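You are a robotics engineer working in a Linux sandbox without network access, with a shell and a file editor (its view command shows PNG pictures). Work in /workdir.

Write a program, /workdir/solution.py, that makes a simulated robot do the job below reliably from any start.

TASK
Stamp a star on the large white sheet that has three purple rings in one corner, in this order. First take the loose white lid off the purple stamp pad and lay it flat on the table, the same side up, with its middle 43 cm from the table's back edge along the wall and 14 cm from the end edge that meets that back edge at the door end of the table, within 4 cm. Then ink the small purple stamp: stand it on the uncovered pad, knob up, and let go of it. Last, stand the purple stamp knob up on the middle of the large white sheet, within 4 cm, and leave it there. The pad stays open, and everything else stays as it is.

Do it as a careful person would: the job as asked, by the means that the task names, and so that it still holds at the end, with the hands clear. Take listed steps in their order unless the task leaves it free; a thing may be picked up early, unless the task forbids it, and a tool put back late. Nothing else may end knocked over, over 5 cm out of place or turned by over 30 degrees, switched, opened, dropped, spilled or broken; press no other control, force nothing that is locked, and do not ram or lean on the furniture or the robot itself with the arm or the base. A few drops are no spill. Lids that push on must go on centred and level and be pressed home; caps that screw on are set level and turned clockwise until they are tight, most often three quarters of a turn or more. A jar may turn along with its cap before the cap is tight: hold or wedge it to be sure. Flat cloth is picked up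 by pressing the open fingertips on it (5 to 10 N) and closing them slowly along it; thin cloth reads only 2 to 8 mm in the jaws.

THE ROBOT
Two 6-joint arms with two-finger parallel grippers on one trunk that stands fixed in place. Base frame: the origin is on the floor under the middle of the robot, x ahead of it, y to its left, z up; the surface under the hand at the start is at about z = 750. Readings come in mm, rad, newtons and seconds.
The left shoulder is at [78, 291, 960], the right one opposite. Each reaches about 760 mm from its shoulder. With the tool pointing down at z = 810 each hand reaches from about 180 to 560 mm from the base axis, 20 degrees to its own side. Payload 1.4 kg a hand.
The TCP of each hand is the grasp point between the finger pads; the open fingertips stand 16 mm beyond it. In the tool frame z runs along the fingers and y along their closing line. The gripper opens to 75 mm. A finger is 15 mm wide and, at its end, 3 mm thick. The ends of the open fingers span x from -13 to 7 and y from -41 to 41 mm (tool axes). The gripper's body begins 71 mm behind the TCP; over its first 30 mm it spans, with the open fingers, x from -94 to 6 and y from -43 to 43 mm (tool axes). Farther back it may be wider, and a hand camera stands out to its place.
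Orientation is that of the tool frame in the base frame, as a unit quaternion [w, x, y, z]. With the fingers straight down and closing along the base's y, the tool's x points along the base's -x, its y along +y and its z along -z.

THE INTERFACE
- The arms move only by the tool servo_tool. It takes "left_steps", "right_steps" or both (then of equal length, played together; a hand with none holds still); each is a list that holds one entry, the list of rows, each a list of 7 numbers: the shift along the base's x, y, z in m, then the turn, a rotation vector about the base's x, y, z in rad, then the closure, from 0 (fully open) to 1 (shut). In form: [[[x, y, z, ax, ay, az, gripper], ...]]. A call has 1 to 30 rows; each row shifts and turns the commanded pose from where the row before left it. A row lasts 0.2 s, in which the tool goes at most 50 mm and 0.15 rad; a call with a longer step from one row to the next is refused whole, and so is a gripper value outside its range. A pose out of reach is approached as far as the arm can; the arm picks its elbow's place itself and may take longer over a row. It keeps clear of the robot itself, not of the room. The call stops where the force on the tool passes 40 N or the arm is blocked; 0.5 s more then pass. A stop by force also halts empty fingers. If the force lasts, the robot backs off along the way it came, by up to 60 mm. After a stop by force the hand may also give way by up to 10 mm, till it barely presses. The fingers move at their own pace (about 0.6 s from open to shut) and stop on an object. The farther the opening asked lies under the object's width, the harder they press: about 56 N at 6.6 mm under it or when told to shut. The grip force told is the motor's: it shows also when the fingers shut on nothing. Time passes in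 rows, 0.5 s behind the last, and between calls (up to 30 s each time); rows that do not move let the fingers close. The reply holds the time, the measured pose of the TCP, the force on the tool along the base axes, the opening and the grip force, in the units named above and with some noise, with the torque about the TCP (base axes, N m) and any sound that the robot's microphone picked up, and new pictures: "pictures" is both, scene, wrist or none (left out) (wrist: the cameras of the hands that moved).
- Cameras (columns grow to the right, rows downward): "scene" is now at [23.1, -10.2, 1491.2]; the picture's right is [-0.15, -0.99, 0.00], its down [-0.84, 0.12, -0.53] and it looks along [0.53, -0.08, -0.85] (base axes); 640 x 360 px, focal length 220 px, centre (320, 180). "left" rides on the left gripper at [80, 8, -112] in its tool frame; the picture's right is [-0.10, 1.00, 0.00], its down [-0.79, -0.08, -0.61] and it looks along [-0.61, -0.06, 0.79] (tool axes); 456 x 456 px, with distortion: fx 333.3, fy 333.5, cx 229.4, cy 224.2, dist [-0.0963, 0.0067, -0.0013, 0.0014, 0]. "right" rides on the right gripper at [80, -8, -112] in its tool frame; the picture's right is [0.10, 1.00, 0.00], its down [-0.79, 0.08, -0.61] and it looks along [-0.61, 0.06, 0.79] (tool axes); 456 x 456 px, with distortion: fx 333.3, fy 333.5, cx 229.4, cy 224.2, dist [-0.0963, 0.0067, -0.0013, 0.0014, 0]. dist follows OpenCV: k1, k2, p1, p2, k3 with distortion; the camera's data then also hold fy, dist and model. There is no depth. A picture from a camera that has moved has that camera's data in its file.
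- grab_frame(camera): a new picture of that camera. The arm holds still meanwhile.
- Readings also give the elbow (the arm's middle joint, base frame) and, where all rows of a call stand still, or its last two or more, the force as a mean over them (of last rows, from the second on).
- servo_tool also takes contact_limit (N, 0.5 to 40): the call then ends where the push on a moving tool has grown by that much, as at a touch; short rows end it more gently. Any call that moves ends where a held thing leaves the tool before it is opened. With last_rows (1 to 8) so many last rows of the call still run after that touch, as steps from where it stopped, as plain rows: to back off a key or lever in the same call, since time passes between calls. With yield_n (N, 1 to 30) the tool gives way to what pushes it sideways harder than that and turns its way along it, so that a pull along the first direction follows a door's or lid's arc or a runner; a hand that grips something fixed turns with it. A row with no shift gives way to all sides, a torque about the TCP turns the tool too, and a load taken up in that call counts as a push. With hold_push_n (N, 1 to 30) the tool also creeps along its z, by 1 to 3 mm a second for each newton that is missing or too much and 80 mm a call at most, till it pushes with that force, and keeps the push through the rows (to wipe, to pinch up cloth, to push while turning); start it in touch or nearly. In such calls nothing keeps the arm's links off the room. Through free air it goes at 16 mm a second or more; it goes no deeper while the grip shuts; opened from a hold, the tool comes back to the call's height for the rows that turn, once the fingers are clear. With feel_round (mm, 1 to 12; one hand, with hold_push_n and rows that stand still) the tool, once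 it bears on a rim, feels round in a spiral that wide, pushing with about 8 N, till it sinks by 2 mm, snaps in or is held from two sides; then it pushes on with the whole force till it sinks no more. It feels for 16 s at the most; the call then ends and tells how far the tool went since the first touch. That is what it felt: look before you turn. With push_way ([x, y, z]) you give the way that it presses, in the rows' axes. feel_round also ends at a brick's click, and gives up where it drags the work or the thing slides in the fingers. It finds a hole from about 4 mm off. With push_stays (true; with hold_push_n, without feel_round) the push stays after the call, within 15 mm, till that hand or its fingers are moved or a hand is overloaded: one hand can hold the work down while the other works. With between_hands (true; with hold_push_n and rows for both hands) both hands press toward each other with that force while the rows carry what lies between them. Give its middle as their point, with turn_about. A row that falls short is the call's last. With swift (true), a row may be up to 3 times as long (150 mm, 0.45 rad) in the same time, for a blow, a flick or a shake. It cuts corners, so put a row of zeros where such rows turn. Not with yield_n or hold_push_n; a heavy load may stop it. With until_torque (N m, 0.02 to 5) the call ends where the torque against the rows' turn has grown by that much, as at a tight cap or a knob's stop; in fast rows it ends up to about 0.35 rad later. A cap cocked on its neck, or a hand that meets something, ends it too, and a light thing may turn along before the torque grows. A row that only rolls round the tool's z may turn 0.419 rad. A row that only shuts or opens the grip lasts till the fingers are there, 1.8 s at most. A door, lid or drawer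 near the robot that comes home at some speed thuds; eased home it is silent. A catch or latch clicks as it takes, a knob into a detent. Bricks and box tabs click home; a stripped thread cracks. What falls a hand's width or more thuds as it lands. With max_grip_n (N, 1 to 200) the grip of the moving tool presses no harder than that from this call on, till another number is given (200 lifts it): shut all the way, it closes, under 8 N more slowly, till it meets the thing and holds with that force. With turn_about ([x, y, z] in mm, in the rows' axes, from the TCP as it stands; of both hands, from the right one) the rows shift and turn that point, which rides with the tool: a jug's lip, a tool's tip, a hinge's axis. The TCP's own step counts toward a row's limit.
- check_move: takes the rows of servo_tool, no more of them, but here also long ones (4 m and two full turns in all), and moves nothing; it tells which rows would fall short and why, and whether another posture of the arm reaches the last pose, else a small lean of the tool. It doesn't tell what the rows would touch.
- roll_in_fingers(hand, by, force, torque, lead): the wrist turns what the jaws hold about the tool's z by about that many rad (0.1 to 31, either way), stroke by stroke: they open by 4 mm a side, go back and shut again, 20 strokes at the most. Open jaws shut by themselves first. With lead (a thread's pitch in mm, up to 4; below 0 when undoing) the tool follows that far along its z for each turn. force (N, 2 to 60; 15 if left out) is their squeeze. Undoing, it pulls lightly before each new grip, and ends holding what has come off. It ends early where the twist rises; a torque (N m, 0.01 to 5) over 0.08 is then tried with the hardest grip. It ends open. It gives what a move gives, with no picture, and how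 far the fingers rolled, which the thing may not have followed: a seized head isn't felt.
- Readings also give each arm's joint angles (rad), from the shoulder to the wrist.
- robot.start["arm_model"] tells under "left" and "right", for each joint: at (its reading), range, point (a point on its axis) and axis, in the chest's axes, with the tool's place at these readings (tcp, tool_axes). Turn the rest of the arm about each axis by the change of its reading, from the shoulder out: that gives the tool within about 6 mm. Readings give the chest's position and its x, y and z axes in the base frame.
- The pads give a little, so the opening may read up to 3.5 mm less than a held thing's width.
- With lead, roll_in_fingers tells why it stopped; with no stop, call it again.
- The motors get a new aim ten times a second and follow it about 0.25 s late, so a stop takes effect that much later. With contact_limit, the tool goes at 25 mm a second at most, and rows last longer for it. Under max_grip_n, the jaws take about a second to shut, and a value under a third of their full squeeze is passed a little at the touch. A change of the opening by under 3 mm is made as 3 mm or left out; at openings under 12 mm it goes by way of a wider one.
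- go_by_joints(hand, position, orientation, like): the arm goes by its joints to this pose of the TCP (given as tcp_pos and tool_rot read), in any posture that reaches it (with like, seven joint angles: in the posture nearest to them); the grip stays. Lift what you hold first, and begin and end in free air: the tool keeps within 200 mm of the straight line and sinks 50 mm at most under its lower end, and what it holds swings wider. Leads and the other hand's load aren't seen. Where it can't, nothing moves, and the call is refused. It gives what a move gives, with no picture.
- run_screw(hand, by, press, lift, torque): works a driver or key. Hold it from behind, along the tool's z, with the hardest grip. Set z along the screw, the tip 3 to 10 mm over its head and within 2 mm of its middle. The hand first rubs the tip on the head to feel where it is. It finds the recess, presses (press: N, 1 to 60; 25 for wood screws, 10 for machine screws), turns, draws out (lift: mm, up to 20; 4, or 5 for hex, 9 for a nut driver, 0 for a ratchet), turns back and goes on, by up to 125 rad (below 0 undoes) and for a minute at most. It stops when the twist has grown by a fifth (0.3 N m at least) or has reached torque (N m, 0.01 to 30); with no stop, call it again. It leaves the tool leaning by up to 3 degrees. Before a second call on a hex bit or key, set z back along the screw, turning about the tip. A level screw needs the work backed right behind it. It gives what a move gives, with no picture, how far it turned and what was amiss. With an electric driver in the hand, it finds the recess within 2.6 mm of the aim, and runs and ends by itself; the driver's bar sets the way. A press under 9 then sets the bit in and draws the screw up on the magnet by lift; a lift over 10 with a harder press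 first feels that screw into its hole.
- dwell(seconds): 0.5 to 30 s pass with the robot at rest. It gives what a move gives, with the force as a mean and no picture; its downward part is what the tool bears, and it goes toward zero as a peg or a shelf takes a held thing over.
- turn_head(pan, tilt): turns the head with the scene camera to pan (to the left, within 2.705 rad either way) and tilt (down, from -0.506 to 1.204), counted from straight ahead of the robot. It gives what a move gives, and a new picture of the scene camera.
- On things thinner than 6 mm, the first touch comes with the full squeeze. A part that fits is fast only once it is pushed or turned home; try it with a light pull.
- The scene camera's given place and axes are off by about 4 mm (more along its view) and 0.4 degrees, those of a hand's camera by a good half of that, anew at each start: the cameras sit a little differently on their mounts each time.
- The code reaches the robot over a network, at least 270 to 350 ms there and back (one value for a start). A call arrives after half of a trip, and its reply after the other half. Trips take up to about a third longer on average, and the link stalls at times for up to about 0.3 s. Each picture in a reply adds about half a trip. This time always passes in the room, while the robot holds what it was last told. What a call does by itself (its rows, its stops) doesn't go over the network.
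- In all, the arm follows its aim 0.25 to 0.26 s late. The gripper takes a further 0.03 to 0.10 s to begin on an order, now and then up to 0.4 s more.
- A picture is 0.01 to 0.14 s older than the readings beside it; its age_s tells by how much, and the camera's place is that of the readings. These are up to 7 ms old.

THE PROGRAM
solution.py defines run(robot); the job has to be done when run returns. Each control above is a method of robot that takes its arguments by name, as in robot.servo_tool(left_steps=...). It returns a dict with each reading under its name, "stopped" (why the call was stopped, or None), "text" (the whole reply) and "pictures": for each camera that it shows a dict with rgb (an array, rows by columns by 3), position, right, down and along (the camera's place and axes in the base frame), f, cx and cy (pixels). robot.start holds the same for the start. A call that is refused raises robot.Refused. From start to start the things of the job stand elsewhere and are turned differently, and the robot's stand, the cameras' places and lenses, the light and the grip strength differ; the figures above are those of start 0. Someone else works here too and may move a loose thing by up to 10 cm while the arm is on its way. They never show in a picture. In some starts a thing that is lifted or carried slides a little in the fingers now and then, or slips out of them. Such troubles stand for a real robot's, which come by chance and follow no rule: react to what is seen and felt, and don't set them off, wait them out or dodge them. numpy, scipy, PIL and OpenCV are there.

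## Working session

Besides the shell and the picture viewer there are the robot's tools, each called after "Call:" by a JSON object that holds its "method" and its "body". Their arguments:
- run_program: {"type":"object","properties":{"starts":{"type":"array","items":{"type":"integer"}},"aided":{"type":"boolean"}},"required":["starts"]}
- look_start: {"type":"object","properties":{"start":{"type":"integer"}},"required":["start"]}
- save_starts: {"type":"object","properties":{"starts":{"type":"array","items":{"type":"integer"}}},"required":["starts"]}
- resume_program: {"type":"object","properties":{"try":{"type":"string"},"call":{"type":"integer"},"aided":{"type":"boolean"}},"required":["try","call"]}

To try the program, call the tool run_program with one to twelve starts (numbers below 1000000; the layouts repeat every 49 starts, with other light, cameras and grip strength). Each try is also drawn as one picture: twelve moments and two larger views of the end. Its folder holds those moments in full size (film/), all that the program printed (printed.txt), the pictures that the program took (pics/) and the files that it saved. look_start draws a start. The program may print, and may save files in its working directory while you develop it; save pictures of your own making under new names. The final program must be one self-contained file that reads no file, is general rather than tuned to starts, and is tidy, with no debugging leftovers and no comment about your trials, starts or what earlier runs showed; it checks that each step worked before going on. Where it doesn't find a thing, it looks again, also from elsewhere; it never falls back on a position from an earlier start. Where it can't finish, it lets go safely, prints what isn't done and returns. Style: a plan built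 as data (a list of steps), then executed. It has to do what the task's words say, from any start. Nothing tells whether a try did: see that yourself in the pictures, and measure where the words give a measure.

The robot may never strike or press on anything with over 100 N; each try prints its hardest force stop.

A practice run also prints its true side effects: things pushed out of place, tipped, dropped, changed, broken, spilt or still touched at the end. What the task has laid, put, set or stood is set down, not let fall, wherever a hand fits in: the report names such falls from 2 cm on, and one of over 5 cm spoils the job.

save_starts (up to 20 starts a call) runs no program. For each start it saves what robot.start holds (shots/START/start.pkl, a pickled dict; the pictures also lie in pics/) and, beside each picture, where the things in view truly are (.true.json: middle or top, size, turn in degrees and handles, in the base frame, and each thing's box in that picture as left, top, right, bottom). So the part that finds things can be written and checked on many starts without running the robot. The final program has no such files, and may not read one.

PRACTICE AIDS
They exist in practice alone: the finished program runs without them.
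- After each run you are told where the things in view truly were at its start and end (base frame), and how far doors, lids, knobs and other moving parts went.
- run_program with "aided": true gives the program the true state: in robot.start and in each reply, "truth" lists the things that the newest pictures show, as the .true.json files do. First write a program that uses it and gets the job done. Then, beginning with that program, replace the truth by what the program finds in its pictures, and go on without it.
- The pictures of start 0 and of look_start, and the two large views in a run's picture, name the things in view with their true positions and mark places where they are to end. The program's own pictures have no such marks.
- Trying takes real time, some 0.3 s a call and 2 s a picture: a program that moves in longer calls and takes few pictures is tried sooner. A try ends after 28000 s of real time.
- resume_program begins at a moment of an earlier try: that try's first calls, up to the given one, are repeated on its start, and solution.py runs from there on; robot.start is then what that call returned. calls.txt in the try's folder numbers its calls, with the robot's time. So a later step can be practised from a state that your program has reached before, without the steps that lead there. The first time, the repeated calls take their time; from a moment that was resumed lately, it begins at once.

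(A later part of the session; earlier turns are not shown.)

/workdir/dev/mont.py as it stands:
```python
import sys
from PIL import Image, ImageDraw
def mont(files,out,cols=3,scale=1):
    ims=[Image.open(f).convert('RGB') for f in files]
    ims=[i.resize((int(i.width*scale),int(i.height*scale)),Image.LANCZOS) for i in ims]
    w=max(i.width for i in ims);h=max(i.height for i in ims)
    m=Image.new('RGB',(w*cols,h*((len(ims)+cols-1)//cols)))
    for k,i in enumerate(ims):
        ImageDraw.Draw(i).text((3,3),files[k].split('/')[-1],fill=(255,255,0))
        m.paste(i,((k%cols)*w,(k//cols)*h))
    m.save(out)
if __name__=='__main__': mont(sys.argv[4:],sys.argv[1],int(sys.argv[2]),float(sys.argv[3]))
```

```bash
cd /workdir; sed -e 's/lid\[400, 193\]z750y-46t0//' -e 's/sheet\[716, -119\]//' runs/011_start1/printed.txt | cut -c1-230 | sed -n 1,99p
```

```text
  #1 t4.1 l d[-105.7  312.5   41.7] at[ 228.4  518.5 1000.1] F[-2.5 -4.8 -3.3] w75.0 g0.0 el1.55 cam1112 lid[638, 119]z752y-19t0 stamp[602, 35]z750y164t0 pad[638, 120]z750y-19t0   
  #2 t8.3 r d[ -30.7 -437.9   -3.8] at[ 229.7 -517.7  999.4] F[-2.7  4.2 -2.7] w75.0 g0.1 el1.55 cam1111 lid[638, 119]z752y-19t0 stamp[602, 35]z750y164t0 pad[638, 120]z750y-19t0   
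SURVEY #4 sheet[ 718.4 -111.8  750. ]y44.7t0 lid[643.  126.9 752.3]y-18.6t0 stamp[601.   40.5 750. ]y0.0t0 goal [398.7 204.6 750. ] | lid[638, 119]z752y-19t0 stamp[602, 35]z750y164t0 pad[638, 120]z750y-19t0 
  #5 t16.7 l d[ 336.2 -368.7 -144.1] at[565.3 151.6 859.6] F[-7.9  2.9 -0.1] w75.0 g0.1 el1.24 cam921 lid[638, 119]z752y-19t0 stamp[602, 35]z750y164t0 pad[638, 120]z750y-19t0   
LOOK #6 l err[-0.2 -1.   1.4  2.7  5.1 -2.6] tcp[562.5 157.2 860.6] sh1.00 lid[635.4 118.2 752.3]y162.2t0q0.78 | lid[638, 119]z752y-19t0 stamp[602, 35]z750y164t0 pad[638, 120]z750y-19t0 
LOOK #7 l err[-0.2 -1.   1.4  2.8  5.2 -2.6] tcp[562.4 157.3 860.6] sh1.00 lid[637.2 124.2 752.3]y-17.9t0q0.97 | lid[638, 119]z752y-19t0 stamp[602, 35]z750y164t0 pad[638, 120]z750y-19t0 
LOOK #8 l err[-0.2 -1.   1.5  2.7  5.2 -2.6] tcp[562.5 157.3 860.6] sh1.00 lid[637.2 124.1 752.3]y-18.0t0q0.97 | lid[638, 119]z752y-19t0 stamp[602, 35]z750y164t0 pad[638, 120]z750y-19t0 
  #9 t21.8 l d[ 29.9 -20.4 -49.5] at[598.2 132.2 811. ] F[-9.3  3.8  0.6] w75.0 g0.1 el0.99 cam874 lid[638, 119]z752y-19t0 stamp[602, 35]z750y164t0 pad[638, 120]z750y-19t0   
LOOK #10 l err[-0.1 -1.   1.3  2.5  7.1 -2.1] tcp[596.  139.7 811.6] sh1.00 lid[636.8 124.2 752.3]y-17.9t0q0.96 | lid[638, 119]z752y-19t0 stamp[602, 35]z750y164t0 pad[638, 120]z750y-19t0 
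  #11 t24.7 l d[ -4.2  -2.9 -22.4] at[594.4 128.6 792. ] F[ 2.8 -0.1  1.3] w75.0 g0.1 el1.03 cam855 lid[638, 119]z752y-19t0 stamp[602, 35]z750y164t0 pad[638, 120]z750y-19t0   
  #12 t26.5 l d[-0.4  0.7 -3.4] at[594.7 128.4 789.5] F[1.  0.1 2. ] w75.0 g0.1 el1.03 cam853 lid[638, 119]z752y-19t0 stamp[602, 35]z750y164t0 pad[638, 120]z750y-19t0   
LOOK #13 l err[ 0.2 -1.   1.5  2.8  8.  -2.2] tcp[592.2 136.7 790.1] sh1.00 lid[636.1 124.8 752.3]y-18.1t0q0.95 | lid[638, 119]z752y-19t0 stamp[602, 35]z750y164t0 pad[638, 120]z750y-19t0 
  #14 t29.2 l d[ -1.    0.8 -19. ] at[593.1 128.9 770. ] F[0.8 0.3 2.2] w75.0 g0.1 el1.07 cam833 lid[638, 119]z752y-19t0 stamp[602, 35]z750y164t0 pad[638, 120]z750y-19t0   
LOOK #15 l err[ 0.4 -0.9  1.6  3.2  9.1 -2.2] tcp[590.3 138.4 770.5] sh0.95 lid[635.7 125.5 752.3]y-18.4t0q0.92 | lid[638, 119]z752y-19t0 stamp[602, 35]z750y164t0 pad[638, 120]z750y-19t0 
  #16 t32.5 l d[0. 0. 0.] at[593.1 129.  769.8] F[-1.3  0.9  1.6] w64.9 g8.9 el1.07 cam833 lid[638, 119]z752y-18t0 stamp[602, 35]z750y164t0 pad[638, 120]z750y-19t0   
  #17 t35.0 l d[ 0.   0.  19.2] at[589.9 130.3 771.3] F[-0.4  0.5 -2. ] w64.9 g9.5 el1.06 cam836 lid[634, 120]z752y-18t0 stamp[602, 35]z750y164t0 pad[636, 121]z750y-18t0   
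  #18 t37.4 l d[ 3.2 -1.3 17.7] at[589.1 130.3 787.1] F[-0.   0.6 -2.4] w64.9 g9.0 el1.03 cam854 lid[634, 120]z767y-18t1 stamp[602, 35]z750y164t0 pad[633, 122]z750y-18t0   
  #19 t39.1 l d[ 4.  -1.3  1.9] at[593.8 128.8 790.2] F[ 7.6 -2.8 -1.9] w64.9 g9.2 el1.03 cam854 lid[638, 119]z771y-19t0 stamp[602, 35]z750y164t0 pad[633, 122]z750y-18t0   
  #20 t41.9 l d[-77.1  32.6  -0.4] at[518.1 157.2 792.3] F[ 5.4 -2.4 -2. ] w64.9 g9.0 el1.65 cam855 lid[559, 137]z775y-28t1 stamp[602, 35]z750y164t0 pad[633, 122]z750y-18t0   
  #21 t44.8 l d[-78.5  37.   -2.9] at[439.8 194.6 793.1] F[ 4.6 -1.8 -1.9] w64.9 g8.7 el2.08 cam857 lid[477, 168]z776y-37t1 stamp[602, 35]z750y164t0 pad[633, 122]z750y-18t0   
  #22 t47.8 l d[-77.3  32.7  -4.2] at[363.1 227.7 790.7] F[ 3.9 -1.6 -2. ] w64.9 g8.9 el2.44 cam853 lid[396, 195]z774y-46t2 stamp[602, 35]z750y164t0 pad[633, 122]z750y-18t0   
  #23 t50.0 l d[ -0.6  -0.4 -17.3] at[366.4 227.5 779. ] F[-0.  -0.6  2.6] w64.9 g8.8 el2.45 cam840 lid[400, 195]z762y-46t2 stamp[602, 35]z750y164t0 pad[633, 122]z750y-18t0   
  #24 t52.0 l d[-3.9 -0.2 -5.6] at[362.6 227.7 773. ] F[ 0.2 -0.1  2.5] w64.9 g9.1 el2.46 cam836 lid[396, 196]z756y-46t2 stamp[602, 35]z750y164t0 pad[633, 122]z750y-18t0   
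  #25 t53.5 l d[ 0.  0. -2.] at[362.6 227.4 771.3] F[0.2 0.4 2.4] w64.9 g9.1 el2.46 cam834 lid[396, 196]z755y-46t2 stamp[602, 35]z750y164t0 pad[633, 122]z750y-18t0   
  #26 t55.1 l d[ 0.  0. -2.] at[362.2 228.  768.8] F[-0.8 -0.2  2.5] w64.9 g9.1 el2.46 cam832 lid[396, 196]z752y-46t2 stamp[602, 35]z750y164t0 pad[633, 122]z750y-18t0   
  #27 t56.7 l d[ 0.  0. -2.] at[361.7 227.9 766.8] F[-0.5  0.3  2.8] w64.9 g9.6 el2.46 cam830 lid[395, 196]z750y-46t1 stamp[602, 35]z750y164t0 pad[633, 122]z750y-18t0   
  #28 t58.3 l d[ 0.  0. -2.] at[362.2 227.8 765.9] F[-0.9 -0.3  4.2] w64.9 g8.6 el2.46 cam829 lid[396, 196]z750y-46t1 stamp[602, 35]z750y164t0 pad[633, 122]z750y-18t0   
  #29 t59.9 l d[ 0.  0. -2.] at[363.8 227.2 765.7] F[-0.8  0.1  4.6] w64.9 g9.2 el2.46 cam828 lid[397, 195]z750y-46t1 stamp[602, 35]z750y164t0 pad[633, 122]z750y-18t0   
  #30 t61.4 l d[ 0.  0. -2.] at[366.7 225.8 765.3] F[-0.7  0.3  6.3] w64.9 g8.8 el2.46 cam826 lid[400, 194]z750y-46t1 stamp[602, 35]z750y164t0 pad[633, 122]z750y-18t0   
  #31 t63.0 l d[0.  0.  3.5] at[366.8 225.9 765.5] F[-0.5 -0.2  1.5] w64.9 g8.9 el2.46 cam826 lid[400, 193]z750y-46t1 stamp[602, 35]z750y164t0 pad[633, 122]z750y-18t0   
  #32 t65.0 l d[0. 0. 0.] at[364.5 226.4 764.7] F[-1.1 -0.1  1.5] w74.8 g0.1 el2.46 cam826  stamp[602, 35]z750y164t0 pad[633, 122]z750y-18t0   
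  #33 t67.1 l d[ 0.  0. 25.] at[356.5 227.9 782.6] F[ 0.3 -0.3 -3.4] w74.8 g0.1 el2.45 cam847  stamp[602, 35]z750y164t0 pad[633, 122]z750y-18t0   
  #34 t69.1 l d[ 8.  -1.5  7.1] at[364.8 226.1 788.8] F[-0.2 -0.2 -2.9] w74.8 g0.1 el2.43 cam851  stamp[602, 35]z750y164t0 pad[633, 122]z750y-18t0   
  #35 t71.5 l d[-16.1   3.4  55. ] at[349.3 230.2 845.4] F[ 0.4 -0.8 -2.8] w74.8 g0.0 el2.40 cam908  stamp[602, 35]z750y164t0 pad[633, 122]z750y-18t0   
LOOK #36 l err[ 0.3 -1.1  2.5  2.8  7.3 -3.8] tcp[349.8 238.7 847.5] sh0.98 lid[402.7 201.3 750. ]y-46.5t0q0.98 |  stamp[602, 35]z750y164t0 pad[633, 122]z750y-18t0 
  #37 t74.5 l d[-0.   0.  32.5] at[349.9 229.7 877.1] F[ 0.   0.1 -3.6] w74.8 g0.0 el2.33 cam939  stamp[602, 35]z750y164t0 pad[633, 122]z750y-18t0   
  #38 t79.7 l d[-112.4  288.   119. ] at[ 241.   515.7 1000.2] F[-3.3 -4.7 -2.7] w74.8 g0.1 el1.52 cam1112  stamp[602, 35]z750y164t0 pad[633, 122]z750y-18t0   
SURVEY #39 sheet[ 718.3 -111.8  750. ]y44.7t0 lid[403.6 199.9 750. ]y-46.2t0 pad[636.7 129.2 750. ]y-17.4t0 stamp[601.1  41.  750. ]y0.0t0 goal [398.7 204.6 750. ] |  stamp[602, 35]z750y164t0 pad[633, 122]z750y-18t0 
SURVEY #40 sheet[ 718.4 -111.8  750. ]y44.7t0 lid[403.7 199.9 750. ]y-46.1t0 pad[636.4 128.2 750. ]y-18.1t0 stamp[601.2  40.9 750. ]y0.0t0 goal [398.7 204.6 750. ] |  stamp[602, 35]z750y164t0 pad[633, 122]z750y-18t0 
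  #41 t86.9 l d[ 328.4 -467.6 -138.4] at[570.2  52.1 868.8] F[-8.6  4.6 -1.1] w51.9 g0.0 el0.99 cam923  stamp[602, 35]z750y164t0 pad[633, 122]z750y-18t0   
LOOK #42 l err[ 0.4 -0.6  2.1  0.7 10.2 -0.2] tcp[573.4  61.8 868.4] sh1.00 stamp[605.1  41.6 750. ]y0.4t0q0.98 |  stamp[602, 35]z750y164t0 pad[633, 122]z750y-18t0 
  #43 t90.6 l d[ 30.1 -19.5 -50. ] at[600.3  31.7 818.1] F[-9.9  5.6 -0.3] w51.9 g0.1 el0.71 cam872  stamp[602, 35]z750y164t0 pad[633, 122]z750y-18t0   
LOOK #44 l err[ 0.3 -0.5  2.1  1.4 10.3 -0.2] tcp[603.2  41.6 817.4] sh1.00 stamp[604.8  41.  750. ]y-0.9t0q0.92 |  stamp[602, 35]z750y164t0 pad[633, 122]z750y-18t0 
  #45 t93.5 l d[  0.3  -0.  -20.9] at[601.3  30.7 799.1] F[ 1.4 -0.1  1.2] w51.9 g0.1 el0.72 cam853  stamp[602, 35]z750y164t0 pad[633, 122]z750y-18t0   
  #46 t95.3 l d[-0.7  1.  -1.9] at[599.5  31.5 792.8] F[ 5.  -2.4  0.4] w51.9 g0.1 el0.75 cam847  stamp[602, 35]z750y164t0 pad[633, 122]z750y-18t0   
  #47 t97.1 l d[1.1 0.2 4.4] at[599.5  31.9 793. ] F[-3.5  1.7 -0.6] w51.9 g0.1 el0.74 cam848  stamp[602, 35]z750y164t0 pad[633, 122]z750y-18t0   
  #48 t98.8 l d[ 1.1 -0.2  4.2] at[601.1  31.5 793.1] F[ 1.6 -1.  -0.7] w51.9 g0.0 el0.75 cam847  stamp[602, 35]z750y164t0 pad[633, 122]z750y-18t0   
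  #49 t100.6 l d[-0.5  0.2  4.1] at[599.2  32.6 792.8] F[ 0.9 -0.3 -1.9] w51.9 g0.0 el0.75 cam848  stamp[602, 35]z750y164t0 pad[633, 122]z750y-18t0   
LOOK #50 l err[ 0.3 -0.3  2.3  2.4  9.8 -1.1] tcp[600.7  42.6 792.4] sh1.00 stamp[605.4  41.5 750. ]y-1.6t0q0.96 |  stamp[602, 35]z750y164t0 pad[633, 122]z750y-18t0 
  #51 t103.1 l d[ 3.4 -0.5  4.2] at[604.1  30.7 805.1] F[-0.4 -0.2 -0.5] w51.9 g0.2 el0.71 cam858  stamp[602, 35]z750y164t0 pad[633, 122]z750y-18t0   
  #52 t104.9 l d[-1.5  1.4 -8.1] at[601.9  31.7 795.1] F[ 6.2 -3.1 -0.2] w51.9 g0.0 el0.75 cam849  stamp[602, 35]z750y164t0 pad[633, 122]z750y-18t0   
  #53 t106.7 l d[0.7 0.4 1.9] at[601.8  32.5 793.7] F[ 0.7 -0.7 -0.7] w51.9 g0.2 el0.75 cam847  stamp[602, 35]z750y164t0 pad[633, 122]z750y-18t0   
  #54 t108.5 l d[ 0.8 -0.4  3.3] at[602.   32.4 795. ] F[ 0.5 -0.2 -2.1] w51.9 g0.1 el0.75 cam848  stamp[602, 35]z750y164t0 pad[633, 122]z750y-18t0   
  #55 t110.2 l d[ 0.6 -0.3  2. ] at[604.1  31.7 799.7] F[-5.   2.4 -1. ] w51.9 g0.1 el0.73 cam852  stamp[602, 35]z750y164t0 pad[633, 122]z750y-18t0   
LOOK #56 l err[ 0.4 -0.4  2.4  2.   8.1 -0.4] tcp[605.5  39.9 798.8] sh1.00 stamp[604.9  41.2 750. ]y-3.7t0q0.96 |  stamp[602, 35]z750y164t0 pad[633, 122]z750y-18t0 
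  #57 t112.8 l d[-1.9  1.9 -2.3] at[602.8  32.7 797.7] F[ 2.3 -1.5 -0.3] w51.9 g0.2 el0.74 cam851  stamp[602, 35]z750y164t0 pad[633, 122]z750y-18t0   
LOOK #58 l err[ 0.3 -0.3  2.3  2.4  7.4 -1.1] tcp[603.3  40.5 797.2] sh1.00 stamp[604.7  40.8 750. ]y-1.5t0q0.97 |  stamp[602, 35]z750y164t0 pad[633, 122]z750y-18t0 
  #59 t115.5 l d[  0.    0.9 -18.7] at[604.8  32.1 790.2] F[-0.6 -0.3  1.4] w51.9 g0.1 el0.78 cam842  stamp[602, 35]z750y164t0 pad[633, 122]z750y-18t0   
  #60 t117.4 l d[ -2.    1.5 -11.2] at[603.2  32.9 781.9] F[-0.6 -0.5  1.9] w51.9 g0.1 el0.78 cam835  stamp[602, 35]z750y164t0 pad[633, 122]z750y-18t0   
  #61 t119.2 l d[-0.4  0.7 -2.9] at[600.6  33.9 775.8] F[-9.1  3.9  0.8] w51.9 g0.0 el0.78 cam830  stamp[602, 35]z750y164t0 pad[633, 122]z750y-18t0   
  #62 t121.0 l d[ 2.2 -0.3  3.2] at[602.9  33.9 776.4] F[-4.8  2.1  0.6] w51.9 g0.1 el0.77 cam830  stamp[602, 35]z750y164t0 pad[633, 122]z750y-18t0   
  #63 t122.8 l d[-0.1 -0.3  2.6] at[603.5  33.5 777.2] F[ 5.2 -3.1 -0. ] w51.9 g0.2 el0.77 cam830  stamp[602, 35]z750y164t0 pad[633, 122]z750y-18t0   
LOOK #64 l err[ 0.4 -0.4  2.4  2.8  7.4 -1.7] tcp[603.4  41.6 777. ] sh1.00 stamp[604.9  40.6 750. ]y-2.8t0q0.90 |  stamp[602, 35]z750y164t0 pad[633, 122]z750y-18t0 
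  #65 t126.4 l d[0. 0. 0.] at[602.2  34.4 776.1] F[-1.   0.1 -0.1] w25.4 g24.9 el0.77 cam830  stamp[603, 35]z752y164t0 pad[633, 122]z750y-18t0   
stand the stamp on the pad: the fingers did not get hold of the stamp
  #66 t128.9 l d[0. 0. 0.] at[601.9  33.9 776.1] F[ 0.7 -0.5  0.1] w75.0 g0.1 el0.77 cam830  stamp[603, 35]z750y164t0 pad[633, 122]z750y-18t0   
  #67 t131.1 l d[ 0.  0. 25.] at[599.1  37.5 785.3] F[-1.9 -0.1 -2.3] w75.0 g0.0 el0.73 cam842  stamp[603, 35]z750y164t0 pad[633, 122]z750y-18t0   
  #68 t133.1 l d[ 2.8 -3.6 15.8] at[603.2  33.8 805.8] F[ 1.  -0.5 -1.5] w75.0 g0.1 el0.72 cam859  stamp[603, 35]z750y164t0 pad[633, 122]z750y-18t0   
  #69 t135.4 l d[-14.9   7.1  55. ] at[592.6  38.8 864.4] F[ 8.4 -4.4 -0.3] w75.0 g0.1 el0.77 cam916  stamp[603, 35]z750y164t0 pad[633, 122]z750y-18t0   
  #70 t140.6 l d[-355.   478.9  133.8] at[ 238.3  516.9 1005.2] F[-2.6 -4.5 -2.7] w75.0 g0.0 el1.51 cam1116  stamp[603, 35]z750y164t0 pad[633, 122]z750y-18t0   
SURVEY #71 sheet[ 718.4 -111.8  750. ]y44.7t0 lid[403.7 199.9 750. ]y-46.1t0 pad[636.9 129.2 750. ]y-17.5t0 stamp[603.1  41.4 750. ]y0.0t0 goal [398.7 204.6 750. ] |  stamp[603, 35]z750y164t0 pad[633, 122]z750y-18t0 
  #72 t147.3 l d[ 331.9 -467.9 -141.5] at[569.5  52.2 867.1] F[-9.2  5.  -0.9] w52.1 g0.2 el1.01 cam921  stamp[603, 35]z750y164t0 pad[633, 122]z750y-18t0   
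LOOK #73 l err[ 0.3 -0.6  2.1  1.1  9.7 -0.4] tcp[572.2  61.6 866.7] sh1.00 stamp[605.9  41.5 750. ]y0.0t0q0.96 |  stamp[603, 35]z750y164t0 pad[633, 122]z750y-18t0 
  #74 t151.1 l d[ 32.3 -19.4 -48.2] at[602.9  32.  819.6] F[-13.4   7.2  -0.3] w52.1 g0.0 el0.67 cam873  stamp[539, 99]z750y164t0 pad[633, 122]z750y-18t0   
LOOK #75 l err[ 0.3 -0.5  2.1  1.2 10.5 -0.5] tcp[605.9  42.1 819.2] sh1.00 stamp[605.9  41.5 750. ]y0.0t0q0.00 |  stamp[539, 99]z750y164t0 pad[633, 122]z750y-18t0 
stand the stamp on the pad: the stamp is not where it was seen
  #76 t154.6 l d[0. 0. 0.] at[603.8  33.2 820. ] F[ 0.1 -0.1 -0.1] w75.0 g0.0 el0.67 cam873  stamp[539, 99]z750y164t0 pad[633, 122]z750y-18t0   
  #77 t156.8 l d[ 0.  0. 25.] at[601.6  32.5 840.3] F[-6.7  4.  -0.8] w75.0 g0.0 el0.56 cam895  stamp[539, 99]z750y164t0 pad[633, 122]z750y-18t0   
  #78 t159.2 l d[-14.9   7.1  55. ] at[587.2  40.3 883.3] F[ 5.7 -2.5 -0.6] w75.0 g0.1 el0.61 cam939  stamp[539, 99]z750y164t0 pad[633, 122]z750y-18t0   
  #79 t164.4 l d[-348.2  474.2  116.1] at[ 237.9  508.5 1011.5] F[-2.6 -4.3 -2.9] w75.0 g0.2 el1.50 cam1123  stamp[539, 99]z750y164t0 pad[633, 122]z750y-18t0   
SURVEY #80 sheet[ 718.4 -111.7  750. ]y44.7t0 lid[403.7 199.9 750. ]y-46.2t0 pad[637.  129.2 750. ]y-17.8t0 stamp[538.  105.4 750. ]y0.0t0 goal [398.7 204.6 750. ] |  stamp[539, 99]z750y164t0 pad[633, 122]z750y-18t0 
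  #81 t170.3 l d[ 264.5 -399.8 -147.6] at[500.2 114.9 866. ] F[-6.   3.1  0. ] w52.1 g0.2 el1.59 cam925  stamp[539, 99]z750y164t0 pad[633, 122]z750y-18t0   
LOOK #82 l err[ 0.4 -0.7  2.   0.6  9.2 -0.7] tcp[502.5 123.8 866.1] sh1.00 stamp[542.3 105.7 750. ]y0.4t0q1.00 |  stamp[539, 99]z750y164t0 pad[633, 122]z750y-18t0 
  #83 t174.1 l d[ 39.  -17.8 -47.6] at[540.4  96.5 818.9] F[-7.3  3.5  1.1] w52.1 g0.0 el1.41 cam877  stamp[539, 99]z750y164t0 pad[633, 122]z750y-18t0   
LOOK #84 l err[ 0.5 -0.7  2.1  0.6 10.  -0.4] tcp[543.2 106.1 818.8] sh1.00 stamp[542.7 105.9 750. ]y2.6t0q0.97 |  stamp[539, 99]z750y164t0 pad[633, 122]z750y-18t0 
  #85 t177.0 l d[ -1.2   0.1 -22.2] at[545.3  94.3 803.5] F[0.5 0.3 2.8] w52.1 g0.2 el1.41 cam860  stamp[539, 99]z750y164t0 pad[633, 122]z750y-18t0   
  #86 t178.8 l d[-6.1  2.3 -6.8] at[538.2  97.3 792.4] F[ 2.2 -0.2  0.9] w52.1 g0.1 el1.45 cam851  stamp[539, 99]z750y164t0 pad[633, 122]z750y-18t0   
  #87 t180.6 l d[ 1.  -0.7  4.3] at[537.3  96.8 792.2] F[-1.5  0.5 -0.8] w52.1 g0.1 el1.44 cam851  stamp[539, 99]z750y164t0 pad[633, 122]z750y-18t0   
  #88 t182.4 l d[ 1.9 -0.2  4.5] at[536.8  97.6 792.4] F[-2.8  1.2 -1.1] w52.1 g0.1 el1.44 cam852  stamp[539, 99]z750y164t0 pad[633, 122]z750y-18t0   
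  #89 t184.2 l d[ 2.4 -1.   4.3] at[537.2  97.1 793.2] F[-2.5  1.1 -1.7] w52.1 g0.0 el1.44 cam853  stamp[539, 99]z750y164t0 pad[633, 122]z750y-18t0   
LOOK #90 l err[ 0.5 -0.5  2.2  0.9  9.9 -1. ] tcp[539.4 106.9 793.5] sh1.00 stamp[543.1 106.1 750. ]y2.2t0q0.96 |  stamp[539, 99]z750y164t0 pad[633, 122]z750y-18t0 
  #91 t186.6 l d[ 2.9 -0.4  3.1] at[541.8  95.9 797.6] F[ 3.4 -1.8 -1.4] w52.1 g0.0 el1.43 cam855  stamp[539, 99]z750y164t0 pad[633, 122]z750y-18t0   
  #92 t188.4 l d[-1.7  0.8 -1.3] at[541.2  96.7 796.4] F[ 4.3 -2.3 -0.8] w52.1 g0.0 el1.43 cam854  stamp[539, 99]z750y164t0 pad[633, 122]z750y-18t0   
LOOK #93 l err[ 0.6 -0.6  2.4  1.   8.6 -0.6] tcp[543.  105.2 796.3] sh1.00 stamp[542.9 106.3 750. ]y0.3t0q0.96 |  stamp[539, 99]z750y164t0 pad[633, 122]z750y-18t0 
  #94 t191.3 l d[ -0.9   1.4 -17.8] at[540.7  97.  790. ] F[-4.4  1.9  2.1] w52.1 g0.1 el1.45 cam847  stamp[539, 99]z750y164t0 pad[633, 122]z750y-18t0   
  #95 t193.2 l d[ -0.4   1.1 -11.4] at[541.2  97.  777.3] F[-5.4  2.   1.5] w52.1 g0.0 el1.46 cam835  stamp[539, 99]z750y164t0 pad[633, 122]z750y-18t0   
  #96 t195.0 l d[-0.9  1.1  1.3] at[541.2  97.2 777.4] F[ 1.4 -1.3  0.2] w52.1 g0.0 el1.46 cam835  stamp[539, 99]z750y164t0 pad[633, 122]z750y-18t0   
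  #97 t196.7 l d[-0.9  0.9  1.2] at[538.1  98.7 776. ] F[-1.2  0.1  0.1] w52.1 g0.0 el1.46 cam835  stamp[539, 99]z750y164t0 pad[633, 122]z750y-18t0   
  #98 t198.5 l d[ 2.2 -0.6  2.6] at[538.7  99.  777. ] F[-4.1  1.4 -0. ] w52.1 g0.0 el1.45 cam837  stamp[539, 99]z750y164t0 pad[633, 122]z750y-18t0   
```

```bash
cd /workdir; python3 dev/mont.py /tmp/a.png 4 0.75 runs/011_start1/v{147,149,153,159,165,171,178,180,183,186,189,193}_r.png
```

```text
(no output)
```

View /tmp/a.png

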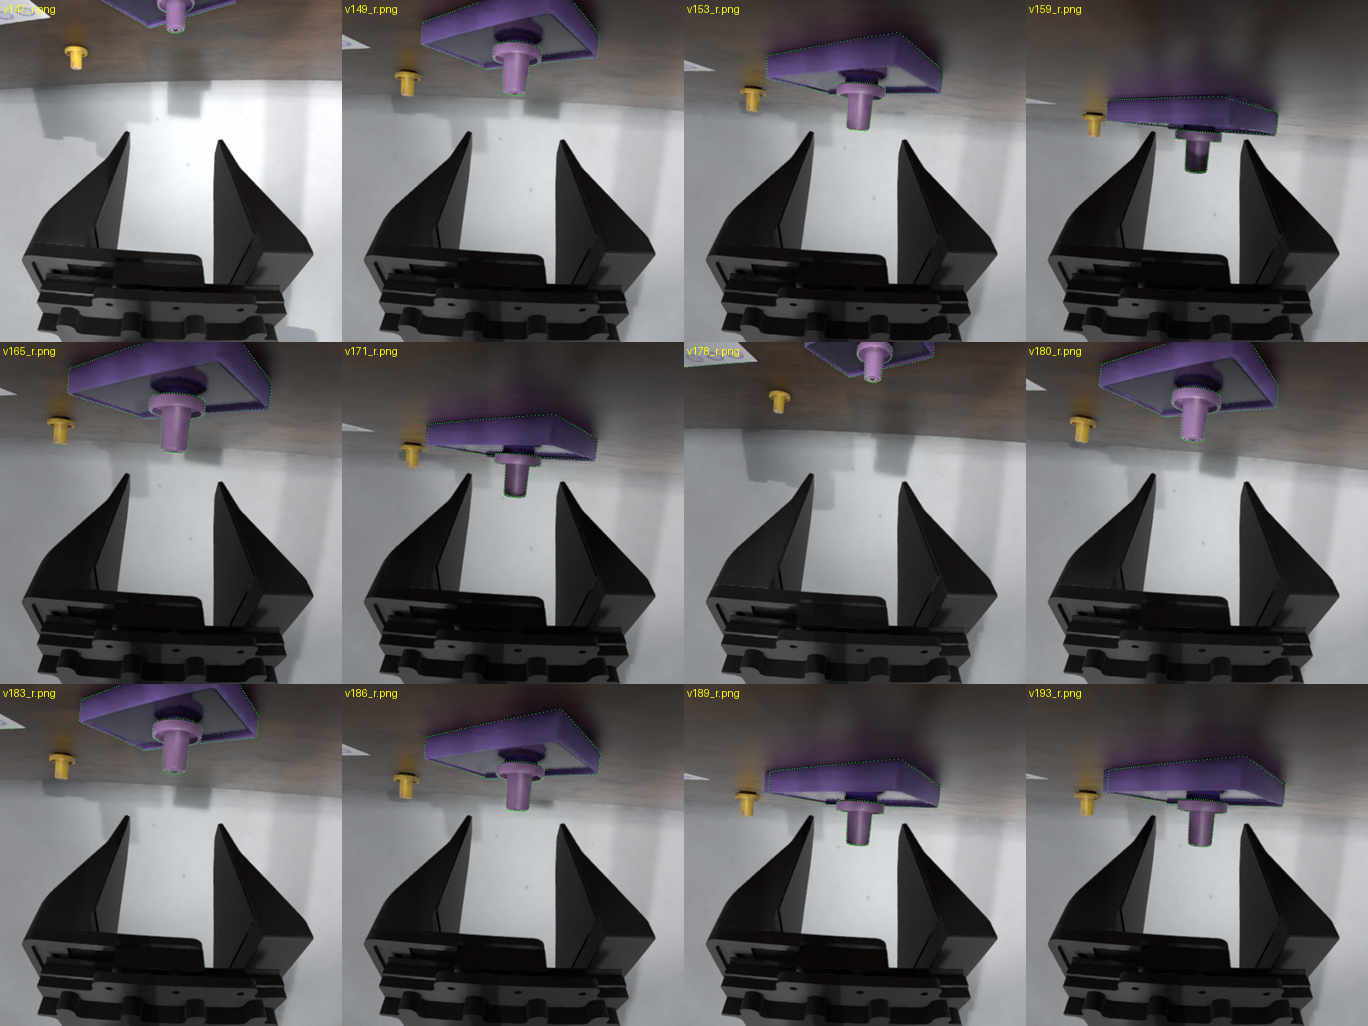

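```bash
cd /workdir; cat dev/kin.py; python3 - <<'E'
import pickle,numpy as np
np.set_printoptions(precision=3,suppress=True,linewidth=200)
L=pickle.load(open('runs/011_start1/log.pkl','rb'))
s=L[0]['reply']
print(s['arm_model'])
print(L[1]['reply']['text'])
print(L[1]['reply']['left_joint angles'])
E
```

```text
import numpy as np, pickle
from scipy.spatial.transform import Rotation as Rot
class Arm:
    def __init__(s,start,hand):
        m=start['arm_model'][hand]
        s.idx=[0,1,3,4,5,6]
        C=np.array(start['chest axes']).T; c=np.array(start['chest position'])
        s.at=np.array(m['at'])[s.idx]; s.rng=np.array(m['range'])[s.idx]
        s.pt=np.array(m['point'])[s.idx]@C.T+c
        s.ax=np.array(m['axis'])[s.idx]@C.T; s.ax/=np.linalg.norm(s.ax,axis=1)[:,None]
        s.p0=C@np.array(m['tcp'])+c; s.R0=Rot.from_matrix(C@np.array(m['tool_axes']).T).as_matrix()
    def fk(s,q,full=False):
        R=np.eye(3); t=np.zeros(3); P=[];A=[]
        for i in range(6):
            P.append(R@s.pt[i]+t); A.append(R@s.ax[i])
            Ri=Rot.from_rotvec(s.ax[i]*(q[i]-s.at[i])).as_matrix()
            t=t+R@(s.pt[i]-Ri@s.pt[i]); R=R@Ri
        if full: return R@s.p0+t,R@s.R0,np.array(P),np.array(A)
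        return R@s.p0+t,R@s.R0
    def ik(s,p,R,q=None,it=80):
        q=(s.at if q is None else q).copy()
        for _ in range(it):
            pp,RR,P,A=s.fk(q,True)
            e=np.r_[p-pp,200*Rot.from_matrix(R@RR.T).as_rotvec()]
            if np.linalg.norm(e)<0.05: break
            J=np.vstack([np.cross(A,pp-P).T,200*A.T])
            dq=np.linalg.solve(J.T@J+25*np.eye(6),J.T@e)
            dq*=min(1,0.3/np.abs(dq).max())
            q=np.clip(q+dq,s.rng[:,0],s.rng[:,1])
        return q,np.linalg.norm(e)
def tool(az,tilt,roll=0):
    R0=np.diag([-1.,1,-1])
    return Rot.from_euler('z',az,degrees=True).as_matrix()@Rot.from_euler('y',-tilt,degrees=True).as_matrix()@R0@Rot.from_euler('z',roll,degrees=True).as_matrix()
if __name__=='__main__':
    st=pickle.load(open('/workdir/shots/0/start.pkl','rb'))
    np.set_printoptions(precision=2,suppress=True)
    for h in ['left','right']:
        a=Arm(st,h)
        p,R,P,A=a.fk(np.array([0,np.pi/2,0,0,np.pi/2,0]),True); print(h,p,'\n',R,'\n',P,'\n',A)
    for h,pts in [('left',[(602,84,768),(638,119,768),(638,49,768),(357,166,768),(697,-34,770),(586,-91,770),(517,-37,770)]),('right',[(602,84,785),(638,119,785),(638,49,785),(681,-154,770),(716,-119,770),(716,-190,770),(697,-34,770),(655,3,770),(602,35,770),(545,-84,770)])]:
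        a=Arm(st,h)
        for p in pts:
            p=np.array(p,float); az=np.degrees(np.arctan2(p[1]-a.pt[0][1],p[0]-a.pt[0][0]))
            out=[]
            for t in range(0,75,2):
                q,e=a.ik(p,tool(az,t))
                if e<0.5: out.append((t,round(q[2],2),round(q[3],2)))
                if len(out)>4: break
            print(h,p,round(az),out)
{'left': {'at': [0.2789, 0.23126, 0.0, 1.65265, 1.25507, 1.56573, 0.28117], 'range': [[-2.58309, 3.01942], [-1.53589, 2.05949], [0.0, 0.0], [0.03491, 3.05433], [-1.53589, 1.53589], [0.03491, 3.10669], [-2.05949, 2.05949]], 'point': [[60.0, 300.0, -40.9], [79.2, 294.5, 0.0], [79.2, 294.5, 0.0], [137.4, 277.8, 257.0], [379.2, 208.5, 238.6], [417.4, 197.6, 164.7], [379.5, 208.3, 129.3]], 'axis': [[0.0, 0.0, -1.0], [0.2754, 0.9613, 0.0], [0.0, 0.0, 0.0], [0.2754, 0.9613, 0.0], [0.2754, 0.9613, 0.0], [0.9613, -0.2754, 0.0026], [-0.0011, 0.0056, 1.0]], 'slides': [False, False, False, False, False, False, False], 'tcp': [335.6, 207.5, -1.7], 'tool_axes': [[-1.0, -0.0022, -0.0011], [-0.0022, 1.0, -0.0056], [0.0011, -0.0056, -1.0]]}, 'right': {'at': [0.73007, 0.2166, 0.0, 1.48842, 1.43588, 1.57464, 0.72484], 'range': [[-2.58309, 3.01942], [-1.53589, 2.05949], [0.0, 0.0], [0.03491, 3.05433], [-1.53589, 1.53589], [0.03491, 3.10669], [-2.05949, 2.05949]], 'point': [[60.0, -300.0, -40.9], [74.9, -286.6, 0.0], [74.9, -286.6, 0.0], [117.2, -248.8, 257.8], [304.1, -81.5, 284.5], [333.6, -55.2, 210.5], [304.2, -81.6, 175.2]], 'axis': [[0.0, 0.0, 1.0], [-0.6669, 0.7451, 0.0], [0.0, 0.0, 0.0], [-0.6669, 0.7451, 0.0], [-0.6669, 0.7451, 0.0], [-0.7451, -0.6669, -0.0007], [0.003, -0.0024, -1.0]], 'slides': [False, False, False, False, False, False, False], 'tcp': [260.6, -82.1, 44.0], 'tool_axes': [[-1.0, -0.0052, -0.003], [-0.0052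, 1.0, -0.0024], [0.003, -0.0024, -1.0]]}}
t: 4.1
left_tcp_pos: [228.4, 518.5, 1000.1]
left_tool_rot: [0.001, -0.421, 0.907, 0.002]
left_contact_force: [-1.7, -3.7, -3.1]
left_mean force: [-2.55, -4.8, -3.26]
left_ft_torque: [0.03, -0.01, 0.03]
left_gripper_width: 75.0
left_grasp_force: 0.0
left_joint angles: [-0.906, 0.182, 0.0, 1.548, 1.41, 1.574, -0.037]
left_elbow: [101.9, 353.3, 1220.0]
right_tcp_pos: [260.7, -82.1, 1003.8]
right_tool_rot: [0.002, -0.003, 1.0, -0.001]
right_contact_force: [0.4, -0.1, -0.5]
right_mean force: [0.0, 0.3, 0.17]
right_ft_torque: [0.02, -0.01, 0.0]
right_gripper_width: 75.0
right_grasp_force: 0.0
right_joint angles: [0.73, 0.216, 0.0, 1.489, 1.436, 1.574, 0.724]
right_elbow: [116.9, -249.1, 1217.9]
left joints allow a turn about the tool's z of: [2.094, -2.094]
chest position: [-0.0, 0.2, 960.1]
chest axes: [[1.0, 0.0, 0.0], [0.0, 1.0, 0.0], [0.0, 0.0, 1.0]]
head pan, tilt: [-0.202, 0.991]
[-0.906, 0.182, 0.0, 1.548, 1.41, 1.574, -0.037]
```

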